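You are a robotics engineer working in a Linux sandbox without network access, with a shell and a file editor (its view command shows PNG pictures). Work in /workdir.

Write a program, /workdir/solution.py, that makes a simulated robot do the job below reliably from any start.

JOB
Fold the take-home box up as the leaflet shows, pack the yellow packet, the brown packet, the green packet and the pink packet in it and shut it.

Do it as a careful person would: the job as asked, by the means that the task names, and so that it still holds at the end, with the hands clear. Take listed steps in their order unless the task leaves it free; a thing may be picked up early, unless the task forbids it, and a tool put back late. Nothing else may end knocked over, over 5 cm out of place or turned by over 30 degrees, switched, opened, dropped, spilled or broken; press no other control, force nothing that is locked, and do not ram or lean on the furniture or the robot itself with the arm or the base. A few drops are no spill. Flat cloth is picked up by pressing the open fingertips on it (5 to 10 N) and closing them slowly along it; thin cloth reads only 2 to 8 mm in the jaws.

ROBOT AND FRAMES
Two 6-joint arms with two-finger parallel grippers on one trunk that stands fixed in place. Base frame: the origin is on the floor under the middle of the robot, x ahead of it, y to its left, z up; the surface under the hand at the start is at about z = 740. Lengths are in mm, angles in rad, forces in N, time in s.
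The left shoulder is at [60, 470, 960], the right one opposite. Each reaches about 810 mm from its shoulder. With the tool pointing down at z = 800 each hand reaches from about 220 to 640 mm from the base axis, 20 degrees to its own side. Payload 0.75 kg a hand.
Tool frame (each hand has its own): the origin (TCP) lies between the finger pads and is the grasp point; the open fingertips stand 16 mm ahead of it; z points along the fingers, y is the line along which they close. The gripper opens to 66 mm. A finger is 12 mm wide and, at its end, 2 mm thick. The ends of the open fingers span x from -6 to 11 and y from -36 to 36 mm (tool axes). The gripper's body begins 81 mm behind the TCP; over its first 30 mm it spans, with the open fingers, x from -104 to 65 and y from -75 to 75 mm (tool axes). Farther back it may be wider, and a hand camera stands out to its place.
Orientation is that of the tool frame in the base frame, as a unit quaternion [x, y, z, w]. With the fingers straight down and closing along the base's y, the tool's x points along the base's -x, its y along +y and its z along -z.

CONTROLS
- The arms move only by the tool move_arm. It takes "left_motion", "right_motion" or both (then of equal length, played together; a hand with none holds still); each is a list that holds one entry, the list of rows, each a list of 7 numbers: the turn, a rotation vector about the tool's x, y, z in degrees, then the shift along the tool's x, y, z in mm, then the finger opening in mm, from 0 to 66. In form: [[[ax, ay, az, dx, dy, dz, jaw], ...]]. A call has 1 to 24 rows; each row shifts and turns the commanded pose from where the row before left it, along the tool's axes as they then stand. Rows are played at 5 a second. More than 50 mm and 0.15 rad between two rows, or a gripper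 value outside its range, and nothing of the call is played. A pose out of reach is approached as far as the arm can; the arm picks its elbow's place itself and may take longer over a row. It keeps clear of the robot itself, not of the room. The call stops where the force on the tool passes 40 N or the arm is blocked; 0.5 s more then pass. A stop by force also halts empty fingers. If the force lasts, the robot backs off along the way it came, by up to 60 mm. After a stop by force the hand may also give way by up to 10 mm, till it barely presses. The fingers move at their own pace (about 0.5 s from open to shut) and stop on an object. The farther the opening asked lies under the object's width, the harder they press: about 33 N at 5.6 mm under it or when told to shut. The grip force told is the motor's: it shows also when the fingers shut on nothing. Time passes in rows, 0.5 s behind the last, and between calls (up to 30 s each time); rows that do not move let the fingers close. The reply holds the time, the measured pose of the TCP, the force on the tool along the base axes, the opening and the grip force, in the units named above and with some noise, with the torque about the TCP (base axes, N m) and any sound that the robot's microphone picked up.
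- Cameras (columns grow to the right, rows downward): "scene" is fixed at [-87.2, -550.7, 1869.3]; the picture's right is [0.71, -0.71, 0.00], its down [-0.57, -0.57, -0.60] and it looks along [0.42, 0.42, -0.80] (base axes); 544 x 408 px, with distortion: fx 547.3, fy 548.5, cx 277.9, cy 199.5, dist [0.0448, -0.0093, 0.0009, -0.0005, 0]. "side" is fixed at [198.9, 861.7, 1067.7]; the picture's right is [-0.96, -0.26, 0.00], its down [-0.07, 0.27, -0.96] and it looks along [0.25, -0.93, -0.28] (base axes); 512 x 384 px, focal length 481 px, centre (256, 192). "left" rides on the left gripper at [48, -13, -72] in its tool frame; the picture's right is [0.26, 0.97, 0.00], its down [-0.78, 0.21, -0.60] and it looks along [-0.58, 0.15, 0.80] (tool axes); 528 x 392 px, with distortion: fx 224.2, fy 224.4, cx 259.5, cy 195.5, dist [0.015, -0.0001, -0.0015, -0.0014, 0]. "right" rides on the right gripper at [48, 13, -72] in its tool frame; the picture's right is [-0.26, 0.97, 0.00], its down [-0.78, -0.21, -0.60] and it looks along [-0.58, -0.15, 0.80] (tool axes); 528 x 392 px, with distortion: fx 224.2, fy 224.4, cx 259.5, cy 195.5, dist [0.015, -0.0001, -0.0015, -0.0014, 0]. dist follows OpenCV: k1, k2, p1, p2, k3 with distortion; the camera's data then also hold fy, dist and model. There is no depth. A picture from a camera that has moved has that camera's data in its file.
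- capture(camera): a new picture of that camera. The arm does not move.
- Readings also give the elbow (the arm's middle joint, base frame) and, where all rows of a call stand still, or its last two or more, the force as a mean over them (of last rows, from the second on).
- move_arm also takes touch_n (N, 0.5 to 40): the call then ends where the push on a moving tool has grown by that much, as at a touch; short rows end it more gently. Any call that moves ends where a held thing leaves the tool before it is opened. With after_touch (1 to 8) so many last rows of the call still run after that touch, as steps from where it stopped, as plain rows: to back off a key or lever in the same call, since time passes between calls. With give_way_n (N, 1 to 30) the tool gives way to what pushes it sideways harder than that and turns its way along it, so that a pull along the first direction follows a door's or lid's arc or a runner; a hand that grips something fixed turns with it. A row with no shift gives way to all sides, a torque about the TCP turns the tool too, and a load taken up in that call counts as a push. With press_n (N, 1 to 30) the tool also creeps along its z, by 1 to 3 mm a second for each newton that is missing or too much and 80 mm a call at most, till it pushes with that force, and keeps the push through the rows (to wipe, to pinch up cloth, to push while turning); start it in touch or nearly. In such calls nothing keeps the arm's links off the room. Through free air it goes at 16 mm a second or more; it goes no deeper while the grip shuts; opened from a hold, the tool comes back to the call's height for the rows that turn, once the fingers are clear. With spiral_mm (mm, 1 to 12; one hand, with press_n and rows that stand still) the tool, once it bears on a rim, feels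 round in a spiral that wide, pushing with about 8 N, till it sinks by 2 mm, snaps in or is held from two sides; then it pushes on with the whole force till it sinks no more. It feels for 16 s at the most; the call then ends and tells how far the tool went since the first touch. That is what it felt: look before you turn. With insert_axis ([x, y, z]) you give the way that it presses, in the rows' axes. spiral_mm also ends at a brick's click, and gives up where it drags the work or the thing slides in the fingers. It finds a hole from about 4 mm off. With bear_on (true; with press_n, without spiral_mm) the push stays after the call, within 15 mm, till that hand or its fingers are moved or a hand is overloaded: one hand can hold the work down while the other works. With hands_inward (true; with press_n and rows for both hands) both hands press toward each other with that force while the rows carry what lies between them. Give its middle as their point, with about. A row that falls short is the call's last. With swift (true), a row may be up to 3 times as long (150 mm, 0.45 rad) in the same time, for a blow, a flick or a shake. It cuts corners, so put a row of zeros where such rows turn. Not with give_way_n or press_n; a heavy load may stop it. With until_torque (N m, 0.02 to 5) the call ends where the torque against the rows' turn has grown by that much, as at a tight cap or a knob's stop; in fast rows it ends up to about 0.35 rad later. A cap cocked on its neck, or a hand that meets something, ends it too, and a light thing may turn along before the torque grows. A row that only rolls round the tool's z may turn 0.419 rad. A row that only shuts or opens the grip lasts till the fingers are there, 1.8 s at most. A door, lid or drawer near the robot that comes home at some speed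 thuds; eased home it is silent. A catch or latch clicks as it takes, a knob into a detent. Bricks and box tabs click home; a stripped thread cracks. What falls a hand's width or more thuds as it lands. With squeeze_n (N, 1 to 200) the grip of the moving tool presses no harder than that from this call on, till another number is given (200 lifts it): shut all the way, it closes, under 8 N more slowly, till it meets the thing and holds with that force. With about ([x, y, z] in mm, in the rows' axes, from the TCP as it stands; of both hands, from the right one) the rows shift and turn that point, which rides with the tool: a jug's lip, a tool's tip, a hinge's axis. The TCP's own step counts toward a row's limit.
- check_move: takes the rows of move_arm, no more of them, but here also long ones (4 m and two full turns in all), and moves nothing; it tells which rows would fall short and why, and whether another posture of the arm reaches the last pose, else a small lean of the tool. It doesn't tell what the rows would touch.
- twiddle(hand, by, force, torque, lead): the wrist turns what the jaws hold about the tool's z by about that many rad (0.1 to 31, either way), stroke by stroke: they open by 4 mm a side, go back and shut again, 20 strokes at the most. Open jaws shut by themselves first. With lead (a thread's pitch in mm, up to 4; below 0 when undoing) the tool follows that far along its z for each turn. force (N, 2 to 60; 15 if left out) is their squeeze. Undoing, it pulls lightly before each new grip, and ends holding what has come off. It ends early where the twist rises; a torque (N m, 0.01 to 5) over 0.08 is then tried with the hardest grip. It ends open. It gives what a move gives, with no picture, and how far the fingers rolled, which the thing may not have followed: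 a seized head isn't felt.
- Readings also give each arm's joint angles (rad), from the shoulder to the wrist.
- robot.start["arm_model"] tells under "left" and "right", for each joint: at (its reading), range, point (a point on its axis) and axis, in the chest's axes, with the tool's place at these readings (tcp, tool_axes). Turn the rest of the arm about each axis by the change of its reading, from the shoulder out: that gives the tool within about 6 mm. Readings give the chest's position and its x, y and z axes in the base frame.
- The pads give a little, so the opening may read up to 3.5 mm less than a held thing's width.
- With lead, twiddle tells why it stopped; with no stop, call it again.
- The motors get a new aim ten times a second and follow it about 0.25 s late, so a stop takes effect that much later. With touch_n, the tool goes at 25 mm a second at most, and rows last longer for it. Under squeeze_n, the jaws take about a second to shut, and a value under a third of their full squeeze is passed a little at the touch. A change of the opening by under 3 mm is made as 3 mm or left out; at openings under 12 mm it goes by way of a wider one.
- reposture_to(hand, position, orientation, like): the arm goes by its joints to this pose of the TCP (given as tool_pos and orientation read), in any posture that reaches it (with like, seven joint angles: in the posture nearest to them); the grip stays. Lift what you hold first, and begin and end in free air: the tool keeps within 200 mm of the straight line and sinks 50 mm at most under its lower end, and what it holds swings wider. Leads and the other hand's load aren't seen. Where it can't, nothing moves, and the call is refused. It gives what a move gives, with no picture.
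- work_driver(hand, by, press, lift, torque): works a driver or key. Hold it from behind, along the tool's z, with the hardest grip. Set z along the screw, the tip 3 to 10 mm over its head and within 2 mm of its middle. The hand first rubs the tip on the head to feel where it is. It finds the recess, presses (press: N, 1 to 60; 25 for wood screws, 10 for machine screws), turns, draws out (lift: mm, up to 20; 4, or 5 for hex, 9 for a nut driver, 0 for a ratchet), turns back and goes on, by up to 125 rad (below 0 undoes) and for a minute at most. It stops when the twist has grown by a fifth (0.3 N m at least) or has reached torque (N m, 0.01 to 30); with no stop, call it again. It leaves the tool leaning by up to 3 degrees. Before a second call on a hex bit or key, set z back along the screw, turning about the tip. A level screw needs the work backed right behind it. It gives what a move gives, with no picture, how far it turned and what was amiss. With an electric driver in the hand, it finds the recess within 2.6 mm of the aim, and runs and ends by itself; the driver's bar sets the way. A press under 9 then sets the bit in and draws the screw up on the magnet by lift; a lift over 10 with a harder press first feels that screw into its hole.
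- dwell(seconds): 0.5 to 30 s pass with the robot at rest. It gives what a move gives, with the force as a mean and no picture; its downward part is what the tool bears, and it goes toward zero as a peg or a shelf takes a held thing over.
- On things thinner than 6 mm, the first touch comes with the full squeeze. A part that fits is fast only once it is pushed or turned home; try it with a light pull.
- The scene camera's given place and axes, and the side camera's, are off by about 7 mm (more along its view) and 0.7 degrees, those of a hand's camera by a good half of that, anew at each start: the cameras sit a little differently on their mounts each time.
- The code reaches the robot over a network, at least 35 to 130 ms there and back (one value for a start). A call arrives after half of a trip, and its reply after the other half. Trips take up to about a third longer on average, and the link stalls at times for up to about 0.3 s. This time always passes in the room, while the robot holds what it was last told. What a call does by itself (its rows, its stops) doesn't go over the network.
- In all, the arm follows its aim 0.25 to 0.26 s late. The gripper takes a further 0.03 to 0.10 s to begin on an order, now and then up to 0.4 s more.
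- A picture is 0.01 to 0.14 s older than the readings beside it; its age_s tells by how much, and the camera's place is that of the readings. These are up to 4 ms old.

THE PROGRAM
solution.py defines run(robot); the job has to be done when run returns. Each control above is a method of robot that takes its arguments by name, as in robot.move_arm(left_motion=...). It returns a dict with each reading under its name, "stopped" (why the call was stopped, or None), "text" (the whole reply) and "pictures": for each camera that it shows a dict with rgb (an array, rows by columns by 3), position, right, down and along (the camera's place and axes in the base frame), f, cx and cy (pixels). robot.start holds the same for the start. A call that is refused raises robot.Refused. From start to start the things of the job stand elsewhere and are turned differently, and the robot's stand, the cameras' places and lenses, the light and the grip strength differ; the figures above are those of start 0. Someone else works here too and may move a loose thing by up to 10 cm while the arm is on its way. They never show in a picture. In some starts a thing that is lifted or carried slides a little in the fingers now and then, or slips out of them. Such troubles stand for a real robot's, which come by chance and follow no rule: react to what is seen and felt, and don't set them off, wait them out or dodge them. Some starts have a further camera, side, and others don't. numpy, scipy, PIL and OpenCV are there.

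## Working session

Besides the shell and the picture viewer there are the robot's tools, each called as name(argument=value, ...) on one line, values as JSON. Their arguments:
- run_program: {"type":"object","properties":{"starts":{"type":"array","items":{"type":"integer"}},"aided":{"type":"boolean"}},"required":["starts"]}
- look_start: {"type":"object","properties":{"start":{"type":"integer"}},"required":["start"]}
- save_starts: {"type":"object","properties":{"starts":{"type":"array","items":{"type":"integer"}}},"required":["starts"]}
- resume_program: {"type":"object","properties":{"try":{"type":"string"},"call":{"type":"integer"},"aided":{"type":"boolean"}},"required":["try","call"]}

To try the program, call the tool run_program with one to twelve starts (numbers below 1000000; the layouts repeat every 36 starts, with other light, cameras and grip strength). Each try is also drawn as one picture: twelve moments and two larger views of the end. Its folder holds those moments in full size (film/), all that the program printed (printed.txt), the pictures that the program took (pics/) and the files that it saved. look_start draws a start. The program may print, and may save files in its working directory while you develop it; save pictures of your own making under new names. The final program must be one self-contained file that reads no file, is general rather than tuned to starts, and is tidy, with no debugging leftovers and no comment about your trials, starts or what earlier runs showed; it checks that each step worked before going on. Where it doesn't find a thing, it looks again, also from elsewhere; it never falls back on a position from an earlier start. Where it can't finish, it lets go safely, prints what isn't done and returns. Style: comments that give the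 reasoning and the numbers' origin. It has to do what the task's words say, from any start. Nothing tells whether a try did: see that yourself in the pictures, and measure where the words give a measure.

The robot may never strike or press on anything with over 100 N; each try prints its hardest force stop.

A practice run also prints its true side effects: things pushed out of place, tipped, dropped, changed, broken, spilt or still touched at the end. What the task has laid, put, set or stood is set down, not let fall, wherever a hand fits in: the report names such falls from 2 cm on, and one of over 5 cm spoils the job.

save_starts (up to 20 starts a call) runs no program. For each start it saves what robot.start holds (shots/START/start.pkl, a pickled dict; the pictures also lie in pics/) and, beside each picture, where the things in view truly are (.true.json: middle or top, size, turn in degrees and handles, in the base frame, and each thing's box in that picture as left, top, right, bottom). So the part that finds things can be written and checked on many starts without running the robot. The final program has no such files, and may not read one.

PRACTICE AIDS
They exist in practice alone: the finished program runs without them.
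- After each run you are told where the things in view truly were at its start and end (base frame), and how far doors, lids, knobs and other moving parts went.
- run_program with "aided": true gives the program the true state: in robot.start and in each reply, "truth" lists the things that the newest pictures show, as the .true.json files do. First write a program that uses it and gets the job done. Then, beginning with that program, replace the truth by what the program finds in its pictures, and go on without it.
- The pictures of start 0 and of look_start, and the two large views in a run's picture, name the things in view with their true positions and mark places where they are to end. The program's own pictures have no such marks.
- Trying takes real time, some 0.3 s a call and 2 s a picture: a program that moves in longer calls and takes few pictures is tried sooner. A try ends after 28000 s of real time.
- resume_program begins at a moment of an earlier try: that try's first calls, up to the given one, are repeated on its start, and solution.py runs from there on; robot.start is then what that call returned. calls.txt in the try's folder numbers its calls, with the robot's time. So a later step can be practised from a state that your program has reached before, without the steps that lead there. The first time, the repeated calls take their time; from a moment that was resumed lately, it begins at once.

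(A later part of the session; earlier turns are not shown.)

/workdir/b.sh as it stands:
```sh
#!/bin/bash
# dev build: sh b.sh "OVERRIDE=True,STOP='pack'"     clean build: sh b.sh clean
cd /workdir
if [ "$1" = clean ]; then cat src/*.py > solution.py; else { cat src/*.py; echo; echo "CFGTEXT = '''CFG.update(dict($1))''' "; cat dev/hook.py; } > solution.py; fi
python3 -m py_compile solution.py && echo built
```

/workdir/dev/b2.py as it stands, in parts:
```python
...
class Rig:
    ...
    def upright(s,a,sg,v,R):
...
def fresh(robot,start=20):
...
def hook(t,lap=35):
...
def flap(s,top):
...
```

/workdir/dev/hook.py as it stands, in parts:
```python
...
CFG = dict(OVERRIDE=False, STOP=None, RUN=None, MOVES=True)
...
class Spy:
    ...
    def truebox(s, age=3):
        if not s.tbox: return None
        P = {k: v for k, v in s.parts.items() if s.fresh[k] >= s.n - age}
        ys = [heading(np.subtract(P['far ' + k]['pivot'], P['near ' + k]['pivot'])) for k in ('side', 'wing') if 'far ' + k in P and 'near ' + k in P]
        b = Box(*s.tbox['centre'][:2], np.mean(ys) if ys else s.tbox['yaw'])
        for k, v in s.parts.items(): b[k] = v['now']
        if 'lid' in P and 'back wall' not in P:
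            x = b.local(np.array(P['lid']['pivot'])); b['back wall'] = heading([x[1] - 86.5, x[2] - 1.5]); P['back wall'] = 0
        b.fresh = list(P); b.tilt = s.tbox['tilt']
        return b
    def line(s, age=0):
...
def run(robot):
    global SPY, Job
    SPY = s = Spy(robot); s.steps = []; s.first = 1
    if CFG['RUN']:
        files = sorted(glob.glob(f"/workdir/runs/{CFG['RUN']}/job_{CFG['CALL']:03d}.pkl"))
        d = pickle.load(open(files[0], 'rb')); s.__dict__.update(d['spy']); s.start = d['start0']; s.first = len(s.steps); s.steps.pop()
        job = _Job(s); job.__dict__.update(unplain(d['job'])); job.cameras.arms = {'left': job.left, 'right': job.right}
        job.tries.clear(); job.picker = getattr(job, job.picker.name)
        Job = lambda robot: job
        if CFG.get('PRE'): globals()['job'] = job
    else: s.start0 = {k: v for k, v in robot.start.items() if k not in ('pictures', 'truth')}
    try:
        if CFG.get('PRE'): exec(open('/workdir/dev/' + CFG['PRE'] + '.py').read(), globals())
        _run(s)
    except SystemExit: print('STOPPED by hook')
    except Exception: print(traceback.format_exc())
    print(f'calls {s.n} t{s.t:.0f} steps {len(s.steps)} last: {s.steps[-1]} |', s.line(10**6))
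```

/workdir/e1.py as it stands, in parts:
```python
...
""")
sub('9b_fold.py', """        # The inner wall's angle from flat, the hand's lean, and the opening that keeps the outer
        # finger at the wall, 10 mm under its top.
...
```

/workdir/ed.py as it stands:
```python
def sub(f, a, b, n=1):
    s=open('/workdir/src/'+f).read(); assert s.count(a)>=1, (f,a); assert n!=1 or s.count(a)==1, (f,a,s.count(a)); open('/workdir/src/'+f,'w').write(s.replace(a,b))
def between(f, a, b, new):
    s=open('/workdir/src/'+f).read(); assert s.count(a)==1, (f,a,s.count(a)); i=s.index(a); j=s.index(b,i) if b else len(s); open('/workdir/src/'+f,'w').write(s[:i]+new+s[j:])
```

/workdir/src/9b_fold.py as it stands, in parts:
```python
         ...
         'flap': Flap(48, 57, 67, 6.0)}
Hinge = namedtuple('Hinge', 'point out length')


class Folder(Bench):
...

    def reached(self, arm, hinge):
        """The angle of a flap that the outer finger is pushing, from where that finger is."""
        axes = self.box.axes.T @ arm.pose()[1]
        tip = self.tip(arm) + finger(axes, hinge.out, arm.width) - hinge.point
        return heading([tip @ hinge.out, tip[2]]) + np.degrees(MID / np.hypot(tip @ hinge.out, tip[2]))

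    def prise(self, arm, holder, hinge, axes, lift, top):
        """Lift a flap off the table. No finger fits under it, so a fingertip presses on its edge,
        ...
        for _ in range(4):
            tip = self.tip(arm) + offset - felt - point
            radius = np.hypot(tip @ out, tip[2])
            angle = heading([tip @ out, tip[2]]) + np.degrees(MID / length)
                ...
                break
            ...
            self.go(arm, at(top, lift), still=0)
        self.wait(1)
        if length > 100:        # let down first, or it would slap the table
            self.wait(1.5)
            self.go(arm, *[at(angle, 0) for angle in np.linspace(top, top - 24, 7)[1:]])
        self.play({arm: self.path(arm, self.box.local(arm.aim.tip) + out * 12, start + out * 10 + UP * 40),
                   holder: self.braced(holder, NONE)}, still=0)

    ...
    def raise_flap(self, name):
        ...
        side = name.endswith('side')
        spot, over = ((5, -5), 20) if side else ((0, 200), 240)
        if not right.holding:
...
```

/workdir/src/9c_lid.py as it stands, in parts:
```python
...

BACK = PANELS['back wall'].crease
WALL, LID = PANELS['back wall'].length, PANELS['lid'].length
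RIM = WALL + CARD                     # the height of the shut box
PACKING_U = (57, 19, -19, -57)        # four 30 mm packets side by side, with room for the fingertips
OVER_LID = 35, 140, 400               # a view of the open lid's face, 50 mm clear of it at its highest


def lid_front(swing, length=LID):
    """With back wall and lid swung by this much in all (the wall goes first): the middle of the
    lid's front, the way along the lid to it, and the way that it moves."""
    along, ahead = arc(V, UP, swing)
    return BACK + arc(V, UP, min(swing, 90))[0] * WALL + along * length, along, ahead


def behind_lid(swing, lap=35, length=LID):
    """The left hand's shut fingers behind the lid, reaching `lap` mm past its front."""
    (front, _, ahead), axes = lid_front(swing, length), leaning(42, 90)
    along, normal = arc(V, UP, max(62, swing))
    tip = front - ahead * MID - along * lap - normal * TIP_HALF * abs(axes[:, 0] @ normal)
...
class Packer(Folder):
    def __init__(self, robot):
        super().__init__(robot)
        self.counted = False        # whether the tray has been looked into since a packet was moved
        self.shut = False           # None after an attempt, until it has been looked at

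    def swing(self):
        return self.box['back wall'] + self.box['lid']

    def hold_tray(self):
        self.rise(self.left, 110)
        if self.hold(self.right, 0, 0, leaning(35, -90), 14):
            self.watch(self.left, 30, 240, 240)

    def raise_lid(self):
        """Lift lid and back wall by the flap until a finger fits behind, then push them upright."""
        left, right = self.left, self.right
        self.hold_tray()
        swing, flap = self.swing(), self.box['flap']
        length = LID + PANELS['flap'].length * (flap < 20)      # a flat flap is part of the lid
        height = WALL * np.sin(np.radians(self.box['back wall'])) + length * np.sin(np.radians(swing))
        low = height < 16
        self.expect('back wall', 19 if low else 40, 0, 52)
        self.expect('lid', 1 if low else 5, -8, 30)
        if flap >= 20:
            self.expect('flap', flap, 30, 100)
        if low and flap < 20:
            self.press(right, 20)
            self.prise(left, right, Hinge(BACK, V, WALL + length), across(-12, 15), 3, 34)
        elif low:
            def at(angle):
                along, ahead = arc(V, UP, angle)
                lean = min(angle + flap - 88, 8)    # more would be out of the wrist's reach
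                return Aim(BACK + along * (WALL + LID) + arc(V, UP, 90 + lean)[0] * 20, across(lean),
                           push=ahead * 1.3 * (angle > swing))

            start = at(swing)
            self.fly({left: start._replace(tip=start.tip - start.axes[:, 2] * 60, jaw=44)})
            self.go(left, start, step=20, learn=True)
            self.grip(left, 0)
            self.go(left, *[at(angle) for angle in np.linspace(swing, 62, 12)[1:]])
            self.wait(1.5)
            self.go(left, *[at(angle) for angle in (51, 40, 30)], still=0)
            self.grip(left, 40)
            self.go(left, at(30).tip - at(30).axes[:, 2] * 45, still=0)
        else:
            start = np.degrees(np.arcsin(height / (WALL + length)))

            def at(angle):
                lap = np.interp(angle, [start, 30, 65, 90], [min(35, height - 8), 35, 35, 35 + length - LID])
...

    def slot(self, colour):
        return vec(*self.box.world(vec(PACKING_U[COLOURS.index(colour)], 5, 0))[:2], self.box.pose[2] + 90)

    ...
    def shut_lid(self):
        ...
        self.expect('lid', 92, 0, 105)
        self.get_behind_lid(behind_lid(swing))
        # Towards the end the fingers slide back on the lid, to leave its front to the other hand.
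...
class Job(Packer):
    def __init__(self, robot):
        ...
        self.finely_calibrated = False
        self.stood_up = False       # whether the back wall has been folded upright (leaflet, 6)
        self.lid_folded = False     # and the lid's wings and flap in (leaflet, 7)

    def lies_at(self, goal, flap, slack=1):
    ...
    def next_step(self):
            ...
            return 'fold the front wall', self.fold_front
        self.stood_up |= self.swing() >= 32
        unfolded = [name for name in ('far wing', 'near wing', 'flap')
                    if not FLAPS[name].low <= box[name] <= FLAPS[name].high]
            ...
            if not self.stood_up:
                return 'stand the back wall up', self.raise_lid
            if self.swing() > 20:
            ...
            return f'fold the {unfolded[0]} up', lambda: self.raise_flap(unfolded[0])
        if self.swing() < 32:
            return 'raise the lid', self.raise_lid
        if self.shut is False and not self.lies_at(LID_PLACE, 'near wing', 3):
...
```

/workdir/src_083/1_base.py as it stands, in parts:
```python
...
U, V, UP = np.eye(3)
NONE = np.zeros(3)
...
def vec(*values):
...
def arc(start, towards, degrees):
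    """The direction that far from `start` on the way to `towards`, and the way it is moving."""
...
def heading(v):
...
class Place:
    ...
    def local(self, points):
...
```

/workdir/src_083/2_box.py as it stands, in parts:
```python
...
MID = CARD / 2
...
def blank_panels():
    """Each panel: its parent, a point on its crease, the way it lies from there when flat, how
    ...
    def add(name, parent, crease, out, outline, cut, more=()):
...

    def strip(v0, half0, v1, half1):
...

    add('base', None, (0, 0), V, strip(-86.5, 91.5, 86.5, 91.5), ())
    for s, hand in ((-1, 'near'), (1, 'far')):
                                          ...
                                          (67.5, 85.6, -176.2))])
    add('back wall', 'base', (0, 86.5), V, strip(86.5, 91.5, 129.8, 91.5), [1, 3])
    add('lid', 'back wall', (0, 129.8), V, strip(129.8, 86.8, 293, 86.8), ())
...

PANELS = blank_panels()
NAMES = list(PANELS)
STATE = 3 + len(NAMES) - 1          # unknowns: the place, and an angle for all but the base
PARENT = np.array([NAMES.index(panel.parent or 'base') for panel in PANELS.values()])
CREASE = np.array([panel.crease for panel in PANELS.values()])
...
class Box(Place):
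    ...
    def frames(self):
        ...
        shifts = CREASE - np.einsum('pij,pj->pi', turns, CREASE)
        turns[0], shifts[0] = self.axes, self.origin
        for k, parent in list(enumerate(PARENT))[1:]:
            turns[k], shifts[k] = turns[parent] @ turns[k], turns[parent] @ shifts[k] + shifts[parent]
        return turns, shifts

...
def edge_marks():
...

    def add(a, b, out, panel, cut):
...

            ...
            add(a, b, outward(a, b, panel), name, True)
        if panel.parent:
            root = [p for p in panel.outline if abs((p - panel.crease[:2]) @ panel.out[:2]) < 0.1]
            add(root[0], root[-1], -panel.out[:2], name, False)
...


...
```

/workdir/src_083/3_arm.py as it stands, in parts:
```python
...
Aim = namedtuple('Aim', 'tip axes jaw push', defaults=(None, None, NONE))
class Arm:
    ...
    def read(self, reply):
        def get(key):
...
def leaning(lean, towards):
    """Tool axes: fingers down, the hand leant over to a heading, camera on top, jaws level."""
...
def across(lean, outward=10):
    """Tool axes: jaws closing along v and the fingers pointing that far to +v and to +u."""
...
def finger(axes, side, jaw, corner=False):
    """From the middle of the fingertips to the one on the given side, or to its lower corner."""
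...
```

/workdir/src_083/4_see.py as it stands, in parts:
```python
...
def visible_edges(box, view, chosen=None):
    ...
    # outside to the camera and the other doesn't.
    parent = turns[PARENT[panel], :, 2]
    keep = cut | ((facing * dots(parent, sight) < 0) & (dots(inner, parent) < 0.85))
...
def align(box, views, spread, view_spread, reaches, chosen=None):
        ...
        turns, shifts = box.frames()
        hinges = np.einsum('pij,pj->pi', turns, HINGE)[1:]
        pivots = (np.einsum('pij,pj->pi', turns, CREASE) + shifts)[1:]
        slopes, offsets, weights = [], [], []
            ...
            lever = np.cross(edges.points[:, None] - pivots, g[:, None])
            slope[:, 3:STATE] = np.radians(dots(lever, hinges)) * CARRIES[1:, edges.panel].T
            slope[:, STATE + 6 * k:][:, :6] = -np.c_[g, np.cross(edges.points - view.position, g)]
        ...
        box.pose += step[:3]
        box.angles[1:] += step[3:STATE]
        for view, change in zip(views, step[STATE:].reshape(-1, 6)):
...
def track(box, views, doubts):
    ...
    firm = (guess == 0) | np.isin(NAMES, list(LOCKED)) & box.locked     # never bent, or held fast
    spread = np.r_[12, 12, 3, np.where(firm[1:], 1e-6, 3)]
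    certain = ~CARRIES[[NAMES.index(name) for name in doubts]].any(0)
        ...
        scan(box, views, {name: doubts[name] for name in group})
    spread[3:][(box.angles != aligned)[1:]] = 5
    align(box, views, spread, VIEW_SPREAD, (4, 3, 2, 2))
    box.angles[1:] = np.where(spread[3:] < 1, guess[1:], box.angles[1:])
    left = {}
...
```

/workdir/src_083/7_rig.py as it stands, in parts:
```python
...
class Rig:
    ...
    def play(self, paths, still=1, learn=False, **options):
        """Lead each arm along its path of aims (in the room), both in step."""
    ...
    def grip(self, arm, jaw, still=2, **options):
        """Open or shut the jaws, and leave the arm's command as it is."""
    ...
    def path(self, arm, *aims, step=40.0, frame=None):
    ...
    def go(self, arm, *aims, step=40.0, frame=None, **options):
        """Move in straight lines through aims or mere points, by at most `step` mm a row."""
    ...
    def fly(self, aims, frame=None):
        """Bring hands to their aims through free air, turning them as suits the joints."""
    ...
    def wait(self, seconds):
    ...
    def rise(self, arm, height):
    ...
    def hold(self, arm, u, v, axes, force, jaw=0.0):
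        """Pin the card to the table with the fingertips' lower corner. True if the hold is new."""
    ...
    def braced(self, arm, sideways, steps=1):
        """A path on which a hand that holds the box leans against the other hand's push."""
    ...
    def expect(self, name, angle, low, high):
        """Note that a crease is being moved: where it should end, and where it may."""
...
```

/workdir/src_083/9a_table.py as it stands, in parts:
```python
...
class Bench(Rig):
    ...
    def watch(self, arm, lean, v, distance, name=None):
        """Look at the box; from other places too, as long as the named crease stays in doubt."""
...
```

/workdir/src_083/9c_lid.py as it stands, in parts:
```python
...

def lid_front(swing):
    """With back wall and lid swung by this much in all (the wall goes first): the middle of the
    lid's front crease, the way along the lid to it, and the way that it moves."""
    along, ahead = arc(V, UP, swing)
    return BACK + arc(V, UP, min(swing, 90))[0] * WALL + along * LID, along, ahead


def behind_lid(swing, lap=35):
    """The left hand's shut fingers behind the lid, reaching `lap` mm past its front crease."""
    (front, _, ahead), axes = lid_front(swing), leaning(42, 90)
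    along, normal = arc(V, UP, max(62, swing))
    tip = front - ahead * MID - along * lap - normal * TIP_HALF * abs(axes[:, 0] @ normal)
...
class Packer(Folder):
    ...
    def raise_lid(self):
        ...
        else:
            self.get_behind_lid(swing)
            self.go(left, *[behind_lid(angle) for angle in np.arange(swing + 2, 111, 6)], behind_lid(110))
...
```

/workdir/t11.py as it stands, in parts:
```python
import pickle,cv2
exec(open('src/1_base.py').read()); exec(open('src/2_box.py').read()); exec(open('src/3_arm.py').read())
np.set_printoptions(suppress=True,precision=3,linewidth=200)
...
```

```bash
cd /workdir && cat > e.py <<'EOF'
from ed import sub, between
# --- tilt of the tray in the model
sub('2_box.py', '''    add('base', None, (0, 0), V, strip(''', '''    # Base and back wall each turn about their common crease: the tray can tip up, too.
    add('base', None, (0, 86.5), -V, strip(''')
sub('2_box.py', "add('back wall', 'base', ", "add('back wall', None, ")
between('2_box.py', 'STATE = 3', 'SLOTS = ', '''STATE = 3 + len(NAMES)              # unknowns: the place, and an angle for each panel
NEIGHBOUR = np.array([NAMES.index(panel.parent or 'base') for panel in PANELS.values()])
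CREASE = np.array([panel.crease for panel in PANELS.values()])
HINGE = np.array([np.cross(panel.out, UP) for panel in PANELS.values()])
CARRIES = np.array([[a in lineage(b) for b in NAMES] for a in NAMES])       # [a, b]: b turns with a
''')
sub('2_box.py', '''PANELS = blank_panels()
''', '''def lineage(name):
    return [name] + lineage(PANELS[name].parent) if name else []


PANELS = blank_panels()
''')
sub('2_box.py', '''        turns[0], shifts[0] = self.axes, self.origin
        for k, parent in list(enumerate(PARENT))[1:]:
            turns[k], shifts[k] = turns[parent] @ turns[k], turns[parent] @ shifts[k] + shifts[parent]
''', '''        for k, (panel, parent) in enumerate(zip(PANELS.values(), NEIGHBOUR)):
            axes, origin = (turns[parent], shifts[parent]) if panel.parent else (self.axes, self.origin)
            turns[k], shifts[k] = axes @ turns[k], axes @ shifts[k] + origin
''')
sub('2_box.py', "        if panel.parent:\n            root", "        if name != 'base':\n            root")
sub('4_see.py', 'turns[PARENT[panel], :, 2]', 'turns[NEIGHBOUR[panel], :, 2]')
sub('4_see.py', "turns, HINGE)[1:]", "turns, HINGE)")
sub('4_see.py', "pivots = (np.einsum('pij,pj->pi', turns, CREASE) + shifts)[1:]", "pivots = np.einsum('pij,pj->pi', turns, CREASE) + shifts")
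sub('4_see.py', 'CARRIES[1:, edges.panel]', 'CARRIES[:, edges.panel]')
sub('4_see.py', 'box.angles[1:] += step[3:STATE]', 'box.angles += step[3:STATE]')
sub('4_see.py', 'np.where(firm[1:], 1e-6, 3)', 'np.where(firm, 1e-6, 3)')
sub('4_see.py', 'spread[3:][(box.angles != aligned)[1:]] = 5', 'spread[3:][box.angles != aligned] = 5')
sub('4_see.py', 'box.angles[1:] = np.where(spread[3:] < 1, guess[1:], box.angles[1:])', 'box.angles = np.where(spread[3:] < 1, guess, box.angles)')
# --- folding
sub('9b_fold.py', '''Hinge = namedtuple('Hinge', 'point out length')
''', '''Hinge = namedtuple('Hinge', 'point out length')
ON_BASE, ON_LID = (5, -5), (0, 200)     # where the right hand pins the card while a flap is raised
''')
sub('9b_fold.py', "spot, over = ((5, -5), 20) if side else ((0, 200), 240)", "spot, over = (ON_BASE, 20) if side else (ON_LID, 240)")
sub('9b_fold.py', '''    def reached(self, arm, hinge):''', '''    def swing(self):
        return self.box['back wall'] + self.box['lid']

    def look(self):
        """Once folded, the back wall never lies quite flat again: pinning the lid tips the tray up."""
        pinned = self.right.holding and self.holds.get('right') == ON_LID
        if pinned and not self.box['base']:
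            self.box['base'] = 0.75 * self.swing()      # its weight takes the rest
            for name in ('back wall', 'lid'):
                self.box[name] = 0
                self.doubts.pop(name, None)
        elif self.box['base'] and not pinned:
            self.box['base'] = 0
            self.expect_lid(4, 15)
        super().look()

    def expect_lid(self, wall, most):
        self.expect('back wall', wall, 0, most)
        self.expect('lid', 6, -6, most / 2)

    def reached(self, arm, hinge):''')
sub('9b_fold.py', '''        self.wait(1)
        if length > 100:        # let down first, or it would slap the table
            self.wait(1.5)
            self.go(arm, *[at(angle, 0) for angle in np.linspace(top, top - 24, 7)[1:]])
''', '''        self.wait(1)
        if length > LID:            # the whole lid: unless it is let down, it slaps the table
            self.wait(1.5)
            self.go(arm, *[at(angle, 0) for angle in top - np.arange(4, 25, 4)])
''')
sub('9c_lid.py', '''BACK = PANELS['back wall'].crease
WALL, LID = PANELS['back wall'].length, PANELS['lid'].length
''', '''BACK = PANELS['back wall'].crease
''')
sub('2_box.py', '''NAMES = list(PANELS)
''', '''NAMES = list(PANELS)
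WALL, LID, FLAP = (PANELS[name].length for name in ('back wall', 'lid', 'flap'))
''')
between('9c_lid.py', '    def swing(self):', '    def slot(self, colour):', '''    def hold_tray(self):
        self.rise(self.left, 110)
        if self.box['base']:        # ease the tipped tray down
            self.go(self.right, Aim(self.tip(self.right)), self.tip(self.right) + UP * 16, step=4, still=0)
        if self.hold(self.right, 0, 10, leaning(35, -90), 19):
            self.watch(self.left, 30, 240, 240)

    def raise_lid(self):
        """Take lid and back wall a stage on: off the table, up by the flap, or upright."""
        self.hold_tray()
        box = self.box
        flat = box['flap'] < 20
        length = LID + FLAP * flat          # a flat flap is just more of the lid
        chord = arc(V, UP, box['back wall'])[0] * WALL + arc(V, UP, self.swing())[0] * length
        angle, pushing = heading(chord[1:]), False
        self.expect('flap', box['flap'] or 1, *((-15, 20) if flat else (30, 100)))
        if flat and chord[2] < 13:          # no room for a fingertip
            self.expect_lid(1, 25)
            self.prise(self.left, self.right, Hinge(BACK, V, WALL + length), across(-12, 15), 2.4, 37)
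        elif angle < 14:                    # no room for the shut fingers
            self.expect_lid(19, 45)
            self.pull_lid(angle, box['flap'], 8 * flat)
        else:
            self.expect_lid(40, 56)
            self.push_lid(angle, length)
            pushing = True
        self.watch(self.left, *(OVER_LID if pushing else (30, 240, 300)))
        self.stood_up |= pushing and self.swing() > OPEN_LID

    def pull_lid(self, start, flap, pull):
        """Lift the lid on one finger until the jaws are in line with its flap, then pinch that and
        go on. The lid's own crease is the weaker one; but pulled straight, it leaves the bending
        to the back wall's."""
        left, right = self.left, self.right

        def at(angle, jaw=0, pull=0, lap=22):
            along, ahead = arc(V, UP, angle)
            # Flatter, the hand would touch the table; steeper, it is out of the wrist's reach.
            lean = np.clip(angle + flap - 90, -45, 8)
            edge = BACK + along * (WALL + LID) + arc(V, UP, min(angle + flap, 98))[0] * FLAP
            down, under = -np.array(arc(V, UP, 90 + lean))
            tip = edge + down * min(lap, (edge[2] - 6) / -down[2]) + under * MID * (jaw > 0)
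            return Aim(tip - finger(across(lean), V, jaw), across(lean), jaw, ahead * 1.3 * (angle > start) + along * pull)

        first = at(start, 60, lap=18)
        self.fly({left: first._replace(tip=first.tip + V * 25 + UP * 50)})
        self.go(left, first.tip + V * 22, step=20, learn=True)
        self.go(left, first, at(start + 4, 60, -3, 18), at(20, 45, -2), at(30, 24, -1), at(36, 8), at(36), still=3)
        if left.width > 0.5:
            self.play({left: self.path(left, at(36, 0, pull / 2), *[at(angle, 0, pull) for angle in range(36, 65, 7)]),
                       right: self.braced(right, -V * 0.4 * pull, 2)})
            self.wait(2)
            self.play({left: self.path(left, *[at(angle) for angle in (56, 48, 40, 33)]),
                       right: self.braced(right, NONE)}, still=0)
        self.grip(left, 40)
        self.go(left, self.box.local(left.aim.tip - left.aim.axes[:, 2] * 50), still=0)

    def push_lid(self, start, length):
        """Push from behind until the back wall is upright; the lid's crease gives 20 degrees more."""
        def at(angle):
            # Once the lid is steep, the fingers fit deep behind it, where they spare that crease.
            return behind_lid(angle, np.interp(angle, [65, 90], [35, 35 + length - LID]), length)

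        self.get_behind_lid(at(start))
        self.go(self.left, *[at(angle) for angle in np.arange(start + 2, 110, 6)], at(110))
        self.wait(2)
        self.go(self.left, *[at(angle)._replace(push=NONE) for angle in (95, 80, 70, 60, 50, 42)], still=0)
        self.go(self.left, at(42).tip + V * 60, at(42).tip + V * 75 + UP * 110, still=0)

    def get_behind_lid(self, aim):
        high = max(aim.tip[2] + 70, self.tip(self.left)[2] - 40)
        self.fly({self.left: Aim(vec(0, aim.tip[1] + 75, high), aim.axes, 0)})
        self.go(self.left, aim.tip + V * 55 + UP * 5, aim.tip + V * 10 - UP * 6, step=30, learn=True)

    def lay_lid_back(self):
        """Press the lid onto the table again. In the air it would only swing away from a finger
        that tried to crease its wings or its flap."""
        def at(angle, force=0):
            front, _, ahead = lid_front(angle, LID - 30)
            return Aim(front + ahead * MID, across(0), 0, -ahead * force)

        self.hold_tray()
        start = self.swing() + 8
        self.expect_lid(4, 56)
        self.fly({self.left: at(start)._replace(tip=at(start).tip + UP * 40)})
        self.go(self.left, *[at(angle, 1) for angle in np.linspace(start, 0, 10)], at(0, 15))
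        self.wait(3)
        self.go(self.left, at(0), at(5), at(10), at(20), still=0)
        self.watch(self.left, 30, 240, 240)

''')
sub('9c_lid.py', '''        self.counted = False        # whether the tray''', '''        self.stood_up = False       # whether the back wall has been folded upright
        self.counted = False        # whether the tray''')
sub('9c_lid.py', '''        self.stood_up = False       # whether the back wall has been folded upright (leaflet, 6)
        self.lid_folded = False     # and the lid's wings and flap in (leaflet, 7)
''', '''        self.lid_folded = False     # whether its wings and flap have been
''')
sub('9c_lid.py', "        self.stood_up |= self.swing() >= 32\n", "")
sub('9c_lid.py', "        if self.swing() < 32:\n", "        if self.swing() < OPEN_LID:\n")
sub('9c_lid.py', '''OVER_LID = ''', '''OPEN_LID = 35                       # let go from upright, lid and wall come to rest at about 47
OVER_LID = ''')
EOF
python3 e.py; python3 chk.py
python3 - <<'EOF'
s=open('/workdir/dev/hook.py').read()
if 'stood_up' not in s:
    s=s.replace("job.tries.clear(); job.picker","job.stood_up = CFG.get('STOOD', job.stood_up); job.tries.clear(); job.picker")
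    s=s.replace("b.fresh = list(P); b.tilt = s.tbox['tilt']","b.fresh = list(P); b.tilt = s.tbox['tilt']\n        if b.tilt and abs(b.tilt) < 20 and b['back wall'] < 15 and b['front wall'] > 80: b['base'] = b.tilt; b['back wall'] -= b.tilt; b.fresh.append('base')")
    open('/workdir/dev/hook.py','w').write(s)
EOF
sh b.sh "RUN='083_start134',CALL=313,MAX=4,STOP='pack'"
```

```text
unknown set()
unused {'run'}
unused attrs set()
unknown self. set()
lines 2435 longer than 120: 6
built
```

resume_program(try="083_start134", call=313, aided=true)

```text
start 134: the program ran to its end; ended at 860 s after 167 calls; force stops 0; side effects: none; picture: runs/091_start134/film.png
truly, at the start (base frame, mm): take-home box middle [354.0, 75.0, 741.0], turned 5.0 degrees; packet middle [329.0, -146.0, 754.0], turned -90.0 degrees; take-home box inside top [353.0, 77.0, 743.0], turned 5.0 degrees; packet middle [383.0, -187.0, 752.0], turned -91.0 degrees; packet middle [438.0, -243.0, 752.0], turned 90.0 degrees; packet middle [558.0, -193.0, 752.0], turned -85.0 degrees; take-home box front wall middle [364.0, -33.0, 741.0], turned to -0.0 degrees (shut 90.0, open 0.0); take-home box left side middle [241.0, 65.0, 741.0], turned to 0.0 degrees (shut 90.0, open 0.0); take-home box back wall middle [344.0, 183.0, 741.0], turned to -0.0 degrees (shut 90.0, open 0.0); take-home box right side middle [466.0, 85.0, 741.0], turned to 0.0 degrees (shut 90.0, open 0.0); take-home box wall top middle [366.0, -58.0, 741.0], turned to -0.0 degrees (shut 90.0, open 0.0); take-home box left front ear middle [251.0, -45.0, 741.0], turned to -0.0 degrees (shut 90.0, open 0.0); take-home box left back ear middle [231.0, 172.0, 741.0], turned to 0.0 degrees (shut 90.0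, open 0.0); take-home box inner wall middle [368.0, -82.0, 741.0], turned to -0.0 degrees (shut 90.0, open 0.0); take-home box right front ear middle [476.0, -24.0, 741.0], turned to -0.0 degrees (shut 90.0, open 0.0); take-home box right back ear middle [456.0, 193.0, 741.0], turned to 0.0 degrees (shut 90.0, open 0.0)
truly, at the end (base frame, mm): take-home box middle [384.0, -82.0, 741.0], turned 2.0 degrees; packet middle [284.0, -208.0, 752.0], turned -46.0 degrees; take-home box inside top [384.0, -80.0, 743.0], turned 2.0 degrees; packet middle [429.0, -224.0, 752.0], turned -165.0 degrees; packet middle [432.0, -292.0, 752.0], turned -180.0 degrees; packet middle [558.0, -193.0, 752.0], turned -85.0 degrees; take-home box lid flap middle [375.0, 155.0, 896.0], turned to 50.4 degrees (shut 90.0, open 0.0); take-home box wall top middle [387.0, -165.0, 785.0], turned to 81.3 degrees (shut 90.0, open 0.0); take-home box inner wall middle [387.0, -161.0, 764.0], turned to 97.6 degrees (shut 90.0, open 0.0); take-home box front wall middle [387.0, -168.0, 763.0], turned to 89.4 degrees (shut 90.0, open 0.0); take-home box right side middle [476.0, -78.0, 763.0], turned to 89.9 degrees (shut 90.0, open 0.0); take-home box left side middle [293.0, -85.0, 763.0], turned to 89.8 degrees (shut 90.0, open 0.0); take-home box lid middle [377.0, 99.0, 821.0], turned to 15.0 degrees (shut 90.0, open 0.0); take-home box right lid wing middle [464.0, 93.0, 835.0], turned to 92.7 degrees (shut 90.0, open 0.0); take-home box left lid wing middle [291.0, 86.0, 835.0], turned to 91.4 degrees (shut 90.0, open 0.0); take-home box right back ear middle [448.0, 6.0, 763.0], turned to 84.6 degrees (shut 90.0, open 0.0)
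truly, parts that move: take-home box front wall turns from 90 (shut) to 0 (open) degrees: -0 at the start, -0 to 89.4 on the way, 89.4 at the end; take-home box left side turns from 90 (shut) to 0 (open) degrees: 0 at the start, 0 to 90 on the way, 89.8 at the end; take-home box back wall turns from 90 (shut) to 0 (open) degrees: -0 at the start, -0 to 71.3 on the way, 30.4 at the end; take-home box right side turns from 90 (shut) to 0 (open) degrees: 0 at the start, 0 to 90 on the way, 89.9 at the end; take-home box wall top turns from 90 (shut) to 0 (open) degrees: -0 at the start, -0 to 81.3 on the way, 81.3 at the end; take-home box left front ear turns from 90 (shut) to 0 (open) degrees: -0 at the start, -0 to -0 on the way, -0 at the end; take-home box left back ear turns from 90 (shut) to 0 (open) degrees: 0 at the start, 0 to 88.2 on the way, 85.7 at the end; take-home box inner wall turns from 90 (shut) to 0 (open) degrees: -0 at the start, -0 to 97.7 on the way, 97.6 at the end
STOPPED by hook
calls 480 t860 steps 33 last: pack the yellow packet | T[384 -82 2] ns=90 nfe=90 nbe=86 fs=90 ffe=90 fbe=85 fw=89 wt=81 iw=98 bw=30 l=15 nwg=91 fwg=93 fl=50
```

```bash
cd /workdir && python3 lg.py 091_start134 324 372 | grep -v PACKET | cut -c1-200; python3 lg.py 091_start134 | tail -26
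```

```text
324 t574 prise:1755 L[5 293 9]d[0 -3 1]F[-4 16 5]w66 R[-1 13 4]d[-1 -2 -2]F[1 -4 21]w0 T[387 -75 0]  
325 t578 prise:1760 L[4 251 141]d[0 -6 0]F[1 1 -3]w64 T[387 -76 1] bw=14 l=23 fl=2 
326 t579 prise:1769   l=4 
327 t581 prise:1771    
328 t584 prise:1772 L[3 282 65]d[-2 -8 2]F[0 -1 1]w64 T[387 -76 0]  
329 t585 prise:1773 L[4 304 47]d[-1 -2 -1]F[1 -1 2]w64 R[-2 12 4]d[-2 -3 -2]F[1 3 18]w0   
330 t586 hover:1392 L[5 305 73]d[1 -1 -2]F[0 -1 -4]w64 T[387 -76 1]  
331 t590 hover:1394 L[0 312 189]d[0 3 -3]F[0 -1 -3]w64   
  LOOK 333 q=0.68 [387.7 -76.7 0.4] err[0.7 -0.7 -0.2] 
STEP call 333 t590 stand the back wall up 
334 t596 pull_lid:2133 L[-4 320 76]d[-4 -1 0]F[1 1 3]w61   
335 t598 pull_lid:2134 L[0 317 27]d[0 -1 1]F[-3 1 3]w61   
336 t600 pull_lid:2135 L[1 267 121]d[1 0 -6]F[3 -4 -3]w2  bw=19 l=18 fl=7 
337 t603 pull_lid:2137 L[1 182 197]d[1 -1 -2]F[-6 1 -9]w2 T[387 -76 0] fbe=87 bw=55 l=11 fl=-3 
338 t605 pull_lid:2139 R[-2 15 4]d[-2 -3 -2]F[2 6 20]w0   
339 t607 pull_lid:2140 L[0 271 119]d[0 -2 2]F[2 -5 -1]w2 T[386 -76 1] fbe=85 bw=26 l=7 fl=10 
340 t609 pull_lid:2142 L[0 274 117]d[0 0 0]F[-1 0 2]w40  bw=24 
341 t610 pull_lid:2143 L[-8 310 149]d[0 1 -2]F[4 -2 -2]w40  bw=22 l=5 
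342 t614 hover:1394 L[3 311 191]d[3 2 -1]F[-2 0 -2]w65   
  LOOK 344 q=0.71 [387.2 -74.1 0.7] err[1.2 1.9 0.1] bw=24
STEP call 344 t614 stand the back wall up 
345 t619 get_behind_lid:2159 L[0 365 150]d[0 -1 -1]F[0 0 1]w0 R[-2 12 4]d[-3 -3 -2]F[1 2 20]w0   
346 t621 get_behind_lid:2160 L[-2 300 70]d[-2 -1 1]F[-3 2 2]w0   
347 t625 push_lid:2152 L[1 48 167]d[1 1 0]F[-3 5 1]w0  nbe=88 fbe=88 bw=64 l=51 
348 t628 push_lid:2153    
349 t630 push_lid:2154 L[-1 254 128]d[-1 -1 -1]F[0 0 2]w0  nbe=86 fbe=85 bw=28 l=22 
350 t632 push_lid:2155    
351 t634 hover:1394    
  LOOK 353 q=0.62 [386.8 -76.6 0.7] err[0.8 -0.6 0.1] bw=29 l=21
STEP call 353 t634 lay the lid back 
354 t641 lay_lid_back:2172 L[0 175 194]d[0 -3 2]F[-3 5 -1]w0   
355 t645 lay_lid_back:2173 L[-2 263 4]d[-2 0 1]F[1 -1 20]w0   
356 t648 lay_lid_back:2174    
357 t650 lay_lid_back:2175 L[0 247 63]d[0 -5 -1]F[-1 0 -3]w0  bw=4 l=5 
358 t651 hover:1392 L[-1 248 76]d[-1 -4 1]F[1 0 -3]w0   
359 t655 hover:1394 L[0 293 135]d[0 -1 1]F[3 -1 -2]w66   
  LOOK 361 q=0.64 [386.7 -76.6 0.7] err[0.7 -0.6 0.1] bw=4 l=5
STEP call 361 t655 fold the far wing up 
362 t660 hold:1127 R[1 15 88]d[0 -3 -2]F[-1 0 -3]w0   
363 t662 hold:1128 R[3 201 92]d[3 -3 -2]F[-3 -4 1]w0   
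364 t664 hold:1129 R[1 203 21]d[1 -1 3]F[-3 -4 2]w0   
365 t666 hold:1130 R[0 202 4]d[0 -2 -2]F[10 14 18]w0 T[386 -77 1]/6 b=6 bw=-2 l=3 
  LOOK 367 q=0.67 [386.5 -77.4 0.8] err[0.5 -0.4 0.2] b=7 bw=0 l=0(3)
368 t668 press:1137 R[1 202 4]d[0 -2 -2]F[6 11 23]w0   
369 t670 prise:1742 L[97 215 77]d[0 -1 1]F[-6 2 1]w66   
370 t671 prise:1743 L[96 215 17]d[0 -1 0]F[-3 1 2]w66   
371 t673 prise:1744 L[95 216 7]d[-1 1 1]F[-1 4 12]w65   
372 t674 prise:1754 L[91 216 7]d[2 1 0]F[13 -1 8]w66   
STEP call 353 t634 lay the lid back 
  LOOK 361 q=0.64 [386.7 -76.6 0.7] err[0.7 -0.6 0.1] bw=4 l=5
STEP call 361 t655 fold the far wing up 
  LOOK 367 q=0.67 [386.5 -77.4 0.8] err[0.5 -0.4 0.2] b=7 bw=0 l=0(3)
  LOOK 380 q=0.62 [385.7 -78.3 0.9] err[0.7 -0.3 0.1] fwg=16(27)*
  LOOK 383 q=0.69 [385.7 -78.8 0.8] err[0.7 -0.8 -0.0] fwg=20(27)
STEP call 383 t688 fold the far wing up 
  LOOK 394 q=0.68 [387.0 -77.5 1.6] err[-0.0 -0.5 0.3] fwg=90(93)
STEP call 394 t707 fold the near wing up 
  LOOK 408 q=0.70 [387.0 -77.7 1.3] err[-0.0 -0.7 0.0] nwg=39(42)
STEP call 408 t729 fold the near wing up 
  LOOK 421 q=0.68 [386.3 -77.7 1.3] err[0.3 -0.7 -0.0] nwg=91
STEP call 421 t752 fold the flap up 
  LOOK 434 q=0.69 [387.1 -76.4 1.2] err[1.1 0.6 0.1] fl=42
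STEP call 434 t775 fold the flap up 
  LOOK 447 q=0.70 [387.1 -76.3 1.2] err[0.1 0.7 -0.1] fl=54
STEP call 447 t799 raise the lid 
  LOOK 455 q=0.66 [385.9 -79.3 1.4] err[-0.1 0.7 -0.2] bw=5 l=6
  LOOK 466 q=0.67 [384.9 -80.3 1.9] err[0.9 0.7 -0.0] bw=12
STEP call 466 t833 raise the lid 
  LOOK 475 q=0.67 [384.8 -82.4 2.0] err[0.8 -0.4 -0.2] bw=32 l=13 fl=50
STEP call 475 t852 look into the tray 
  LOOK 480 q=0.62 [384.9 -81.3 2.1] err[0.9 0.7 -0.1] 
STEP call 480 t860 pack the yellow packet 
>> STOPPED by hook
>> calls 480 t860 steps 33 last: pack the yellow packet | T[384 -82 2] ns=90 nfe=90 nbe=86 fs=90 ffe=90 fbe=85 fw=89 wt=81 iw=98 bw=30 l=15 nwg=91 fwg=93 fl=50
```

```bash
cd /workdir && cat > e.py <<'EOF'
from ed import sub, between
sub('9c_lid.py', '''def lid_front(swing, length=LID):
    """With back wall and lid swung by this much in all (the wall goes first): the middle of the
    lid's front, the way along the lid to it, and the way that it moves."""
    along, ahead = arc(V, UP, swing)
    return BACK + arc(V, UP, min(swing, 90))[0] * WALL + along * length, along, ahead


def behind_lid(swing, lap=35, length=LID):
    """The left hand's shut fingers behind the lid, reaching `lap` mm past its front."""
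    (front, _, ahead), axes = lid_front(swing, length), leaning(42, 90)
''', '''def lid_front(swing):
    """With back wall and lid swung by this much in all (the wall goes first): the middle of the
    lid's front crease, the way along the lid to it, and the way that it moves."""
    along, ahead = arc(V, UP, swing)
    return BACK + arc(V, UP, min(swing, 90))[0] * WALL + along * LID, along, ahead


def behind_lid(swing, lap=35):
    """The left hand's shut fingers behind the lid, reaching `lap` mm past its front crease."""
    (front, _, ahead), axes = lid_front(swing), leaning(42, 90)
''')
between('9c_lid.py', '    def hold_tray(self):', '    def slot(self, colour):', '''    def hold_tray(self):
        self.rise(self.left, 110)
        if self.box['base']:        # ease the tipped tray down
            self.go(self.right, Aim(self.tip(self.right)), self.tip(self.right) + UP * 16, step=4, still=0)
        if self.hold(self.right, 0, 20, leaning(35, -90), 20):
            self.watch(self.left, 30, 240, 240)

    def lid_slope(self, beyond=0.0):
        """The angle from the back wall's crease to the lid's front one, or that far beyond it."""
        wall, lid = arc(V, UP, self.box['back wall'])[0], arc(V, UP, self.swing())[0]
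        return heading((wall * WALL + lid * (LID + beyond))[1:])

    def stand_back_wall(self):
        """Take back wall and flat lid a stage on: off the table, or upright."""
        self.hold_tray()
        start = self.lid_slope(FLAP)
        self.expect('flap', 1, -15, 30)
        if start < 3:       # no room yet for a fingertip; both creases give 14 degrees before they set
            self.expect_lid(1, 25)
            self.prise(self.left, self.right, Hinge(BACK, V, WALL + LID + FLAP), across(-12, 15), 2.4, 37)
            self.watch(self.left, 30, 240, 280)
        else:               # the lid's crease is the weaker one; but pulled straight, it stays so
            self.expect_lid(40, 56)
            self.pull_lid(start, 0, 97, 48, 8)
            self.watch(self.left, *OVER_LID)
        self.stood_up = self.swing() > OPEN_LID

    def raise_lid(self):
        """Lift the lid by its folded flap until the shut fingers fit behind, then push it upright."""
        self.hold_tray()
        start, flap = self.lid_slope(), self.box['flap']
        self.expect('flap', flap, 30, 100)
        if start < 12:
            self.expect_lid(14, 45)
            self.pull_lid(start, flap, 64, 28, 0)
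        else:
            self.expect_lid(40, 56)
            self.get_behind_lid(start)
            self.go(self.left, *[behind_lid(angle) for angle in np.arange(start + 2, 110, 6)], behind_lid(110))
            self.wait(2)
            self.go(self.left, *[behind_lid(angle)._replace(push=NONE) for angle in (95, 80, 70, 60, 50, 42)], still=0)
            self.go(self.left, behind_lid(42).tip + V * 60, behind_lid(42).tip + V * 75 + UP * 110, still=0)
        self.watch(self.left, *OVER_LID)

    def pull_lid(self, start, flap, top, rest, pull):
        """Lift the flap on one finger until the jaws are in line with it; then pinch it, swing the
        lid up to `top` with a pull along it, and let it down to where it will rest."""
        left, right = self.left, self.right

        def at(angle, jaw=0, pull=0):
            along, ahead = arc(V, UP, angle)
            # Flatter, the hand would touch the table; steeper, it is out of the wrist's reach.
            lean = np.clip(angle + flap - 90, -45, 8 if flap else -2)
            axes, (up, inner) = across(lean, 20), arc(V, UP, 90 + lean)
            edge = BACK + along * (WALL + LID) + arc(V, UP, min(angle + flap, 98))[0] * FLAP
            tip = edge - up * min(22, (edge[2] - 7) / up[2]) - inner * MID * (jaw > 0)
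            return Aim(tip - finger(axes, V, jaw), axes, jaw, ahead * 1.3 * (angle > start) + along * pull)

        first, level = at(start, 60), max(36, start + 10)
        self.fly({left: first._replace(tip=first.tip + V * 28 + UP * 50)})
        self.go(left, first.tip + V * 25, step=20, learn=True)
        self.go(left, first, *[at(start + (level - start) * t, 60 - 52 * t * t, 3 * t - 3) for t in (0.15, 0.5, 0.8, 1)],
                at(level), still=3)
        if left.width > 0.5:
            self.play({left: self.path(left, at(level, 0, pull / 2), *[at(angle, 0, pull) for angle in np.linspace(level, top, 9)]),
                       right: self.braced(right, -V * 0.3 * pull, 2)})
            self.wait(3)
            self.play({left: self.path(left, *[at(angle) for angle in np.linspace(top, rest, 7)]),
                       right: self.braced(right, NONE)}, still=0)
        self.grip(left, 40)
        self.go(left, self.box.local(left.aim.tip - left.aim.axes[:, 2] * 50), still=0)

    def get_behind_lid(self, swing):
        aim = behind_lid(swing)
        high = max(aim.tip[2] + 70, self.tip(self.left)[2] - 40)
        self.fly({self.left: Aim(vec(0, aim.tip[1] + 75, high), aim.axes, 0)})
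        self.go(self.left, aim.tip + V * 55 + UP * 5, aim.tip + V * 10 - UP * 6, step=30, learn=True)

    def lay_lid_back(self):
        """Press the lid onto the table again. In the air it would only swing away from a finger
        that tried to crease its wings or its flap."""
        def at(angle, force=0):
            front, along, ahead = lid_front(angle)
            return Aim(front - along * 30 + ahead * MID, across(0), 0, -ahead * force)

        self.hold_tray()
        start = self.lid_slope() + 10
        self.expect_lid(4, 56)
        self.fly({self.left: at(start)._replace(tip=at(start).tip + UP * 40)})
        self.go(self.left, *[at(angle, 1) for angle in np.linspace(start, 0, 10)], at(0, 15))
        self.wait(3)
        self.go(self.left, at(0), at(5), at(10), at(20), still=0)
        self.watch(self.left, 30, 240, 240)

''')
sub('9c_lid.py', 'self.get_behind_lid(behind_lid(swing))', 'self.get_behind_lid(swing)')
sub('9c_lid.py', "return 'stand the back wall up', self.raise_lid", "return 'stand the back wall up', self.stand_back_wall")
EOF
python3 e.py; python3 chk.py
sh b.sh "RUN='083_start134',CALL=313,MAX=4"
```

```text
unknown set()
unused {'run'}
unused attrs set()
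unknown self. set()
lines 2439 longer than 120: 7
built
```

resume_program(try="083_start134", call=313, aided=true)

```text
start 134: the program ran to its end; ended at 1041 s after 283 calls; force stops 0; side effects: none; picture: runs/092_start134/film.png
truly, at the start (base frame, mm): take-home box middle [354.0, 75.0, 741.0], turned 5.0 degrees; packet middle [329.0, -146.0, 754.0], turned -90.0 degrees; take-home box inside top [353.0, 77.0, 743.0], turned 5.0 degrees; packet middle [383.0, -187.0, 752.0], turned -91.0 degrees; packet middle [438.0, -243.0, 752.0], turned 90.0 degrees; packet middle [558.0, -193.0, 752.0], turned -85.0 degrees; take-home box front wall middle [364.0, -33.0, 741.0], turned to -0.0 degrees (shut 90.0, open 0.0); take-home box left side middle [241.0, 65.0, 741.0], turned to 0.0 degrees (shut 90.0, open 0.0); take-home box back wall middle [344.0, 183.0, 741.0], turned to -0.0 degrees (shut 90.0, open 0.0); take-home box right side middle [466.0, 85.0, 741.0], turned to 0.0 degrees (shut 90.0, open 0.0); take-home box wall top middle [366.0, -58.0, 741.0], turned to -0.0 degrees (shut 90.0, open 0.0); take-home box left front ear middle [251.0, -45.0, 741.0], turned to -0.0 degrees (shut 90.0, open 0.0); take-home box left back ear middle [231.0, 172.0, 741.0], turned to 0.0 degrees (shut 90.0, open 0.0); take-home box inner wall middle [368.0, -82.0, 741.0], turned to -0.0 degrees (shut 90.0, open 0.0); take-home box right front ear middle [476.0, -24.0, 741.0], turned to -0.0 degrees (shut 90.0, open 0.0); take-home box right back ear middle [456.0, 193.0, 741.0], turned to 0.0 degrees (shut 90.0, open 0.0)
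truly, at the end (base frame, mm): take-home box middle [389.0, -82.0, 741.0], turned 2.0 degrees; packet middle [447.0, -69.0, 755.0], turned -89.0 degrees; take-home box inside top [389.0, -80.0, 743.0], turned 2.0 degrees; packet middle [371.0, -76.0, 755.0], turned -88.0 degrees; packet middle [333.0, -78.0, 755.0], turned -88.0 degrees; take-home box wall top middle [391.0, -165.0, 785.0], turned to 81.9 degrees (shut 90.0, open 0.0); take-home box front wall middle [391.0, -169.0, 763.0], turned to 89.4 degrees (shut 90.0, open 0.0); take-home box inner wall middle [391.0, -161.0, 764.0], turned to 97.0 degrees (shut 90.0, open 0.0); take-home box lid flap middle [391.0, -157.0, 761.0], turned to 84.5 degrees (shut 90.0, open 0.0); take-home box lid middle [388.0, -75.0, 781.0], turned to 95.1 degrees (shut 90.0, open 0.0); take-home box right side middle [480.0, -79.0, 763.0], turned to 90.0 degrees (shut 90.0, open 0.0); take-home box right lid wing middle [475.0, -75.0, 765.0], turned to 92.2 degrees (shut 90.0, open 0.0); take-home box left side middle [297.0, -84.0, 763.0], turned to 89.8 degrees (shut 90.0, open 0.0); take-home box left lid wing middle [301.0, -79.0, 765.0], turned to 89.2 degrees (shut 90.0, open 0.0); take-home box back wall middle [386.0, 6.0, 763.0], turned to 87.2 degrees (shut 90.0, open 0.0); take-home box right back ear middle [453.0, 4.0, 763.0], turned to 89.4 degrees (shut 90.0, open 0.0)
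truly, parts that move: take-home box front wall turns from 90 (shut) to 0 (open) degrees: -0 at the start, -0 to 89.4 on the way, 89.4 at the end; take-home box left side turns from 90 (shut) to 0 (open) degrees: 0 at the start, 0 to 90 on the way, 89.8 at the end; take-home box back wall turns from 90 (shut) to 0 (open) degrees: -0 at the start, -0 to 90.6 on the way, 87.2 at the end; take-home box right side turns from 90 (shut) to 0 (open) degrees: 0 at the start, 0 to 90 on the way, 90 at the end; take-home box wall top turns from 90 (shut) to 0 (open) degrees: -0 at the start, -0 to 82 on the way, 81.9 at the end; take-home box left front ear turns from 90 (shut) to 0 (open) degrees: -0 at the start, -0 to 89.5 on the way, 89.5 at the end; take-home box left back ear turns from 90 (shut) to 0 (open) degrees: 0 at the start, 0 to 90 on the way, 89.3 at the end; take-home box inner wall turns from 90 (shut) to 0 (open) degrees: -0 at the start, -0 to 97.7 on the way, 97 at the end
The box is folded, packed and shut.
calls 596 t1041 steps 42 last: None | T[389 -82 2] ns=90 nfe=90 nbe=89 fs=90 ffe=90 fbe=89 fw=89 wt=82 iw=97 bw=87 l=95 nwg=89 fwg=92 fl=84
```

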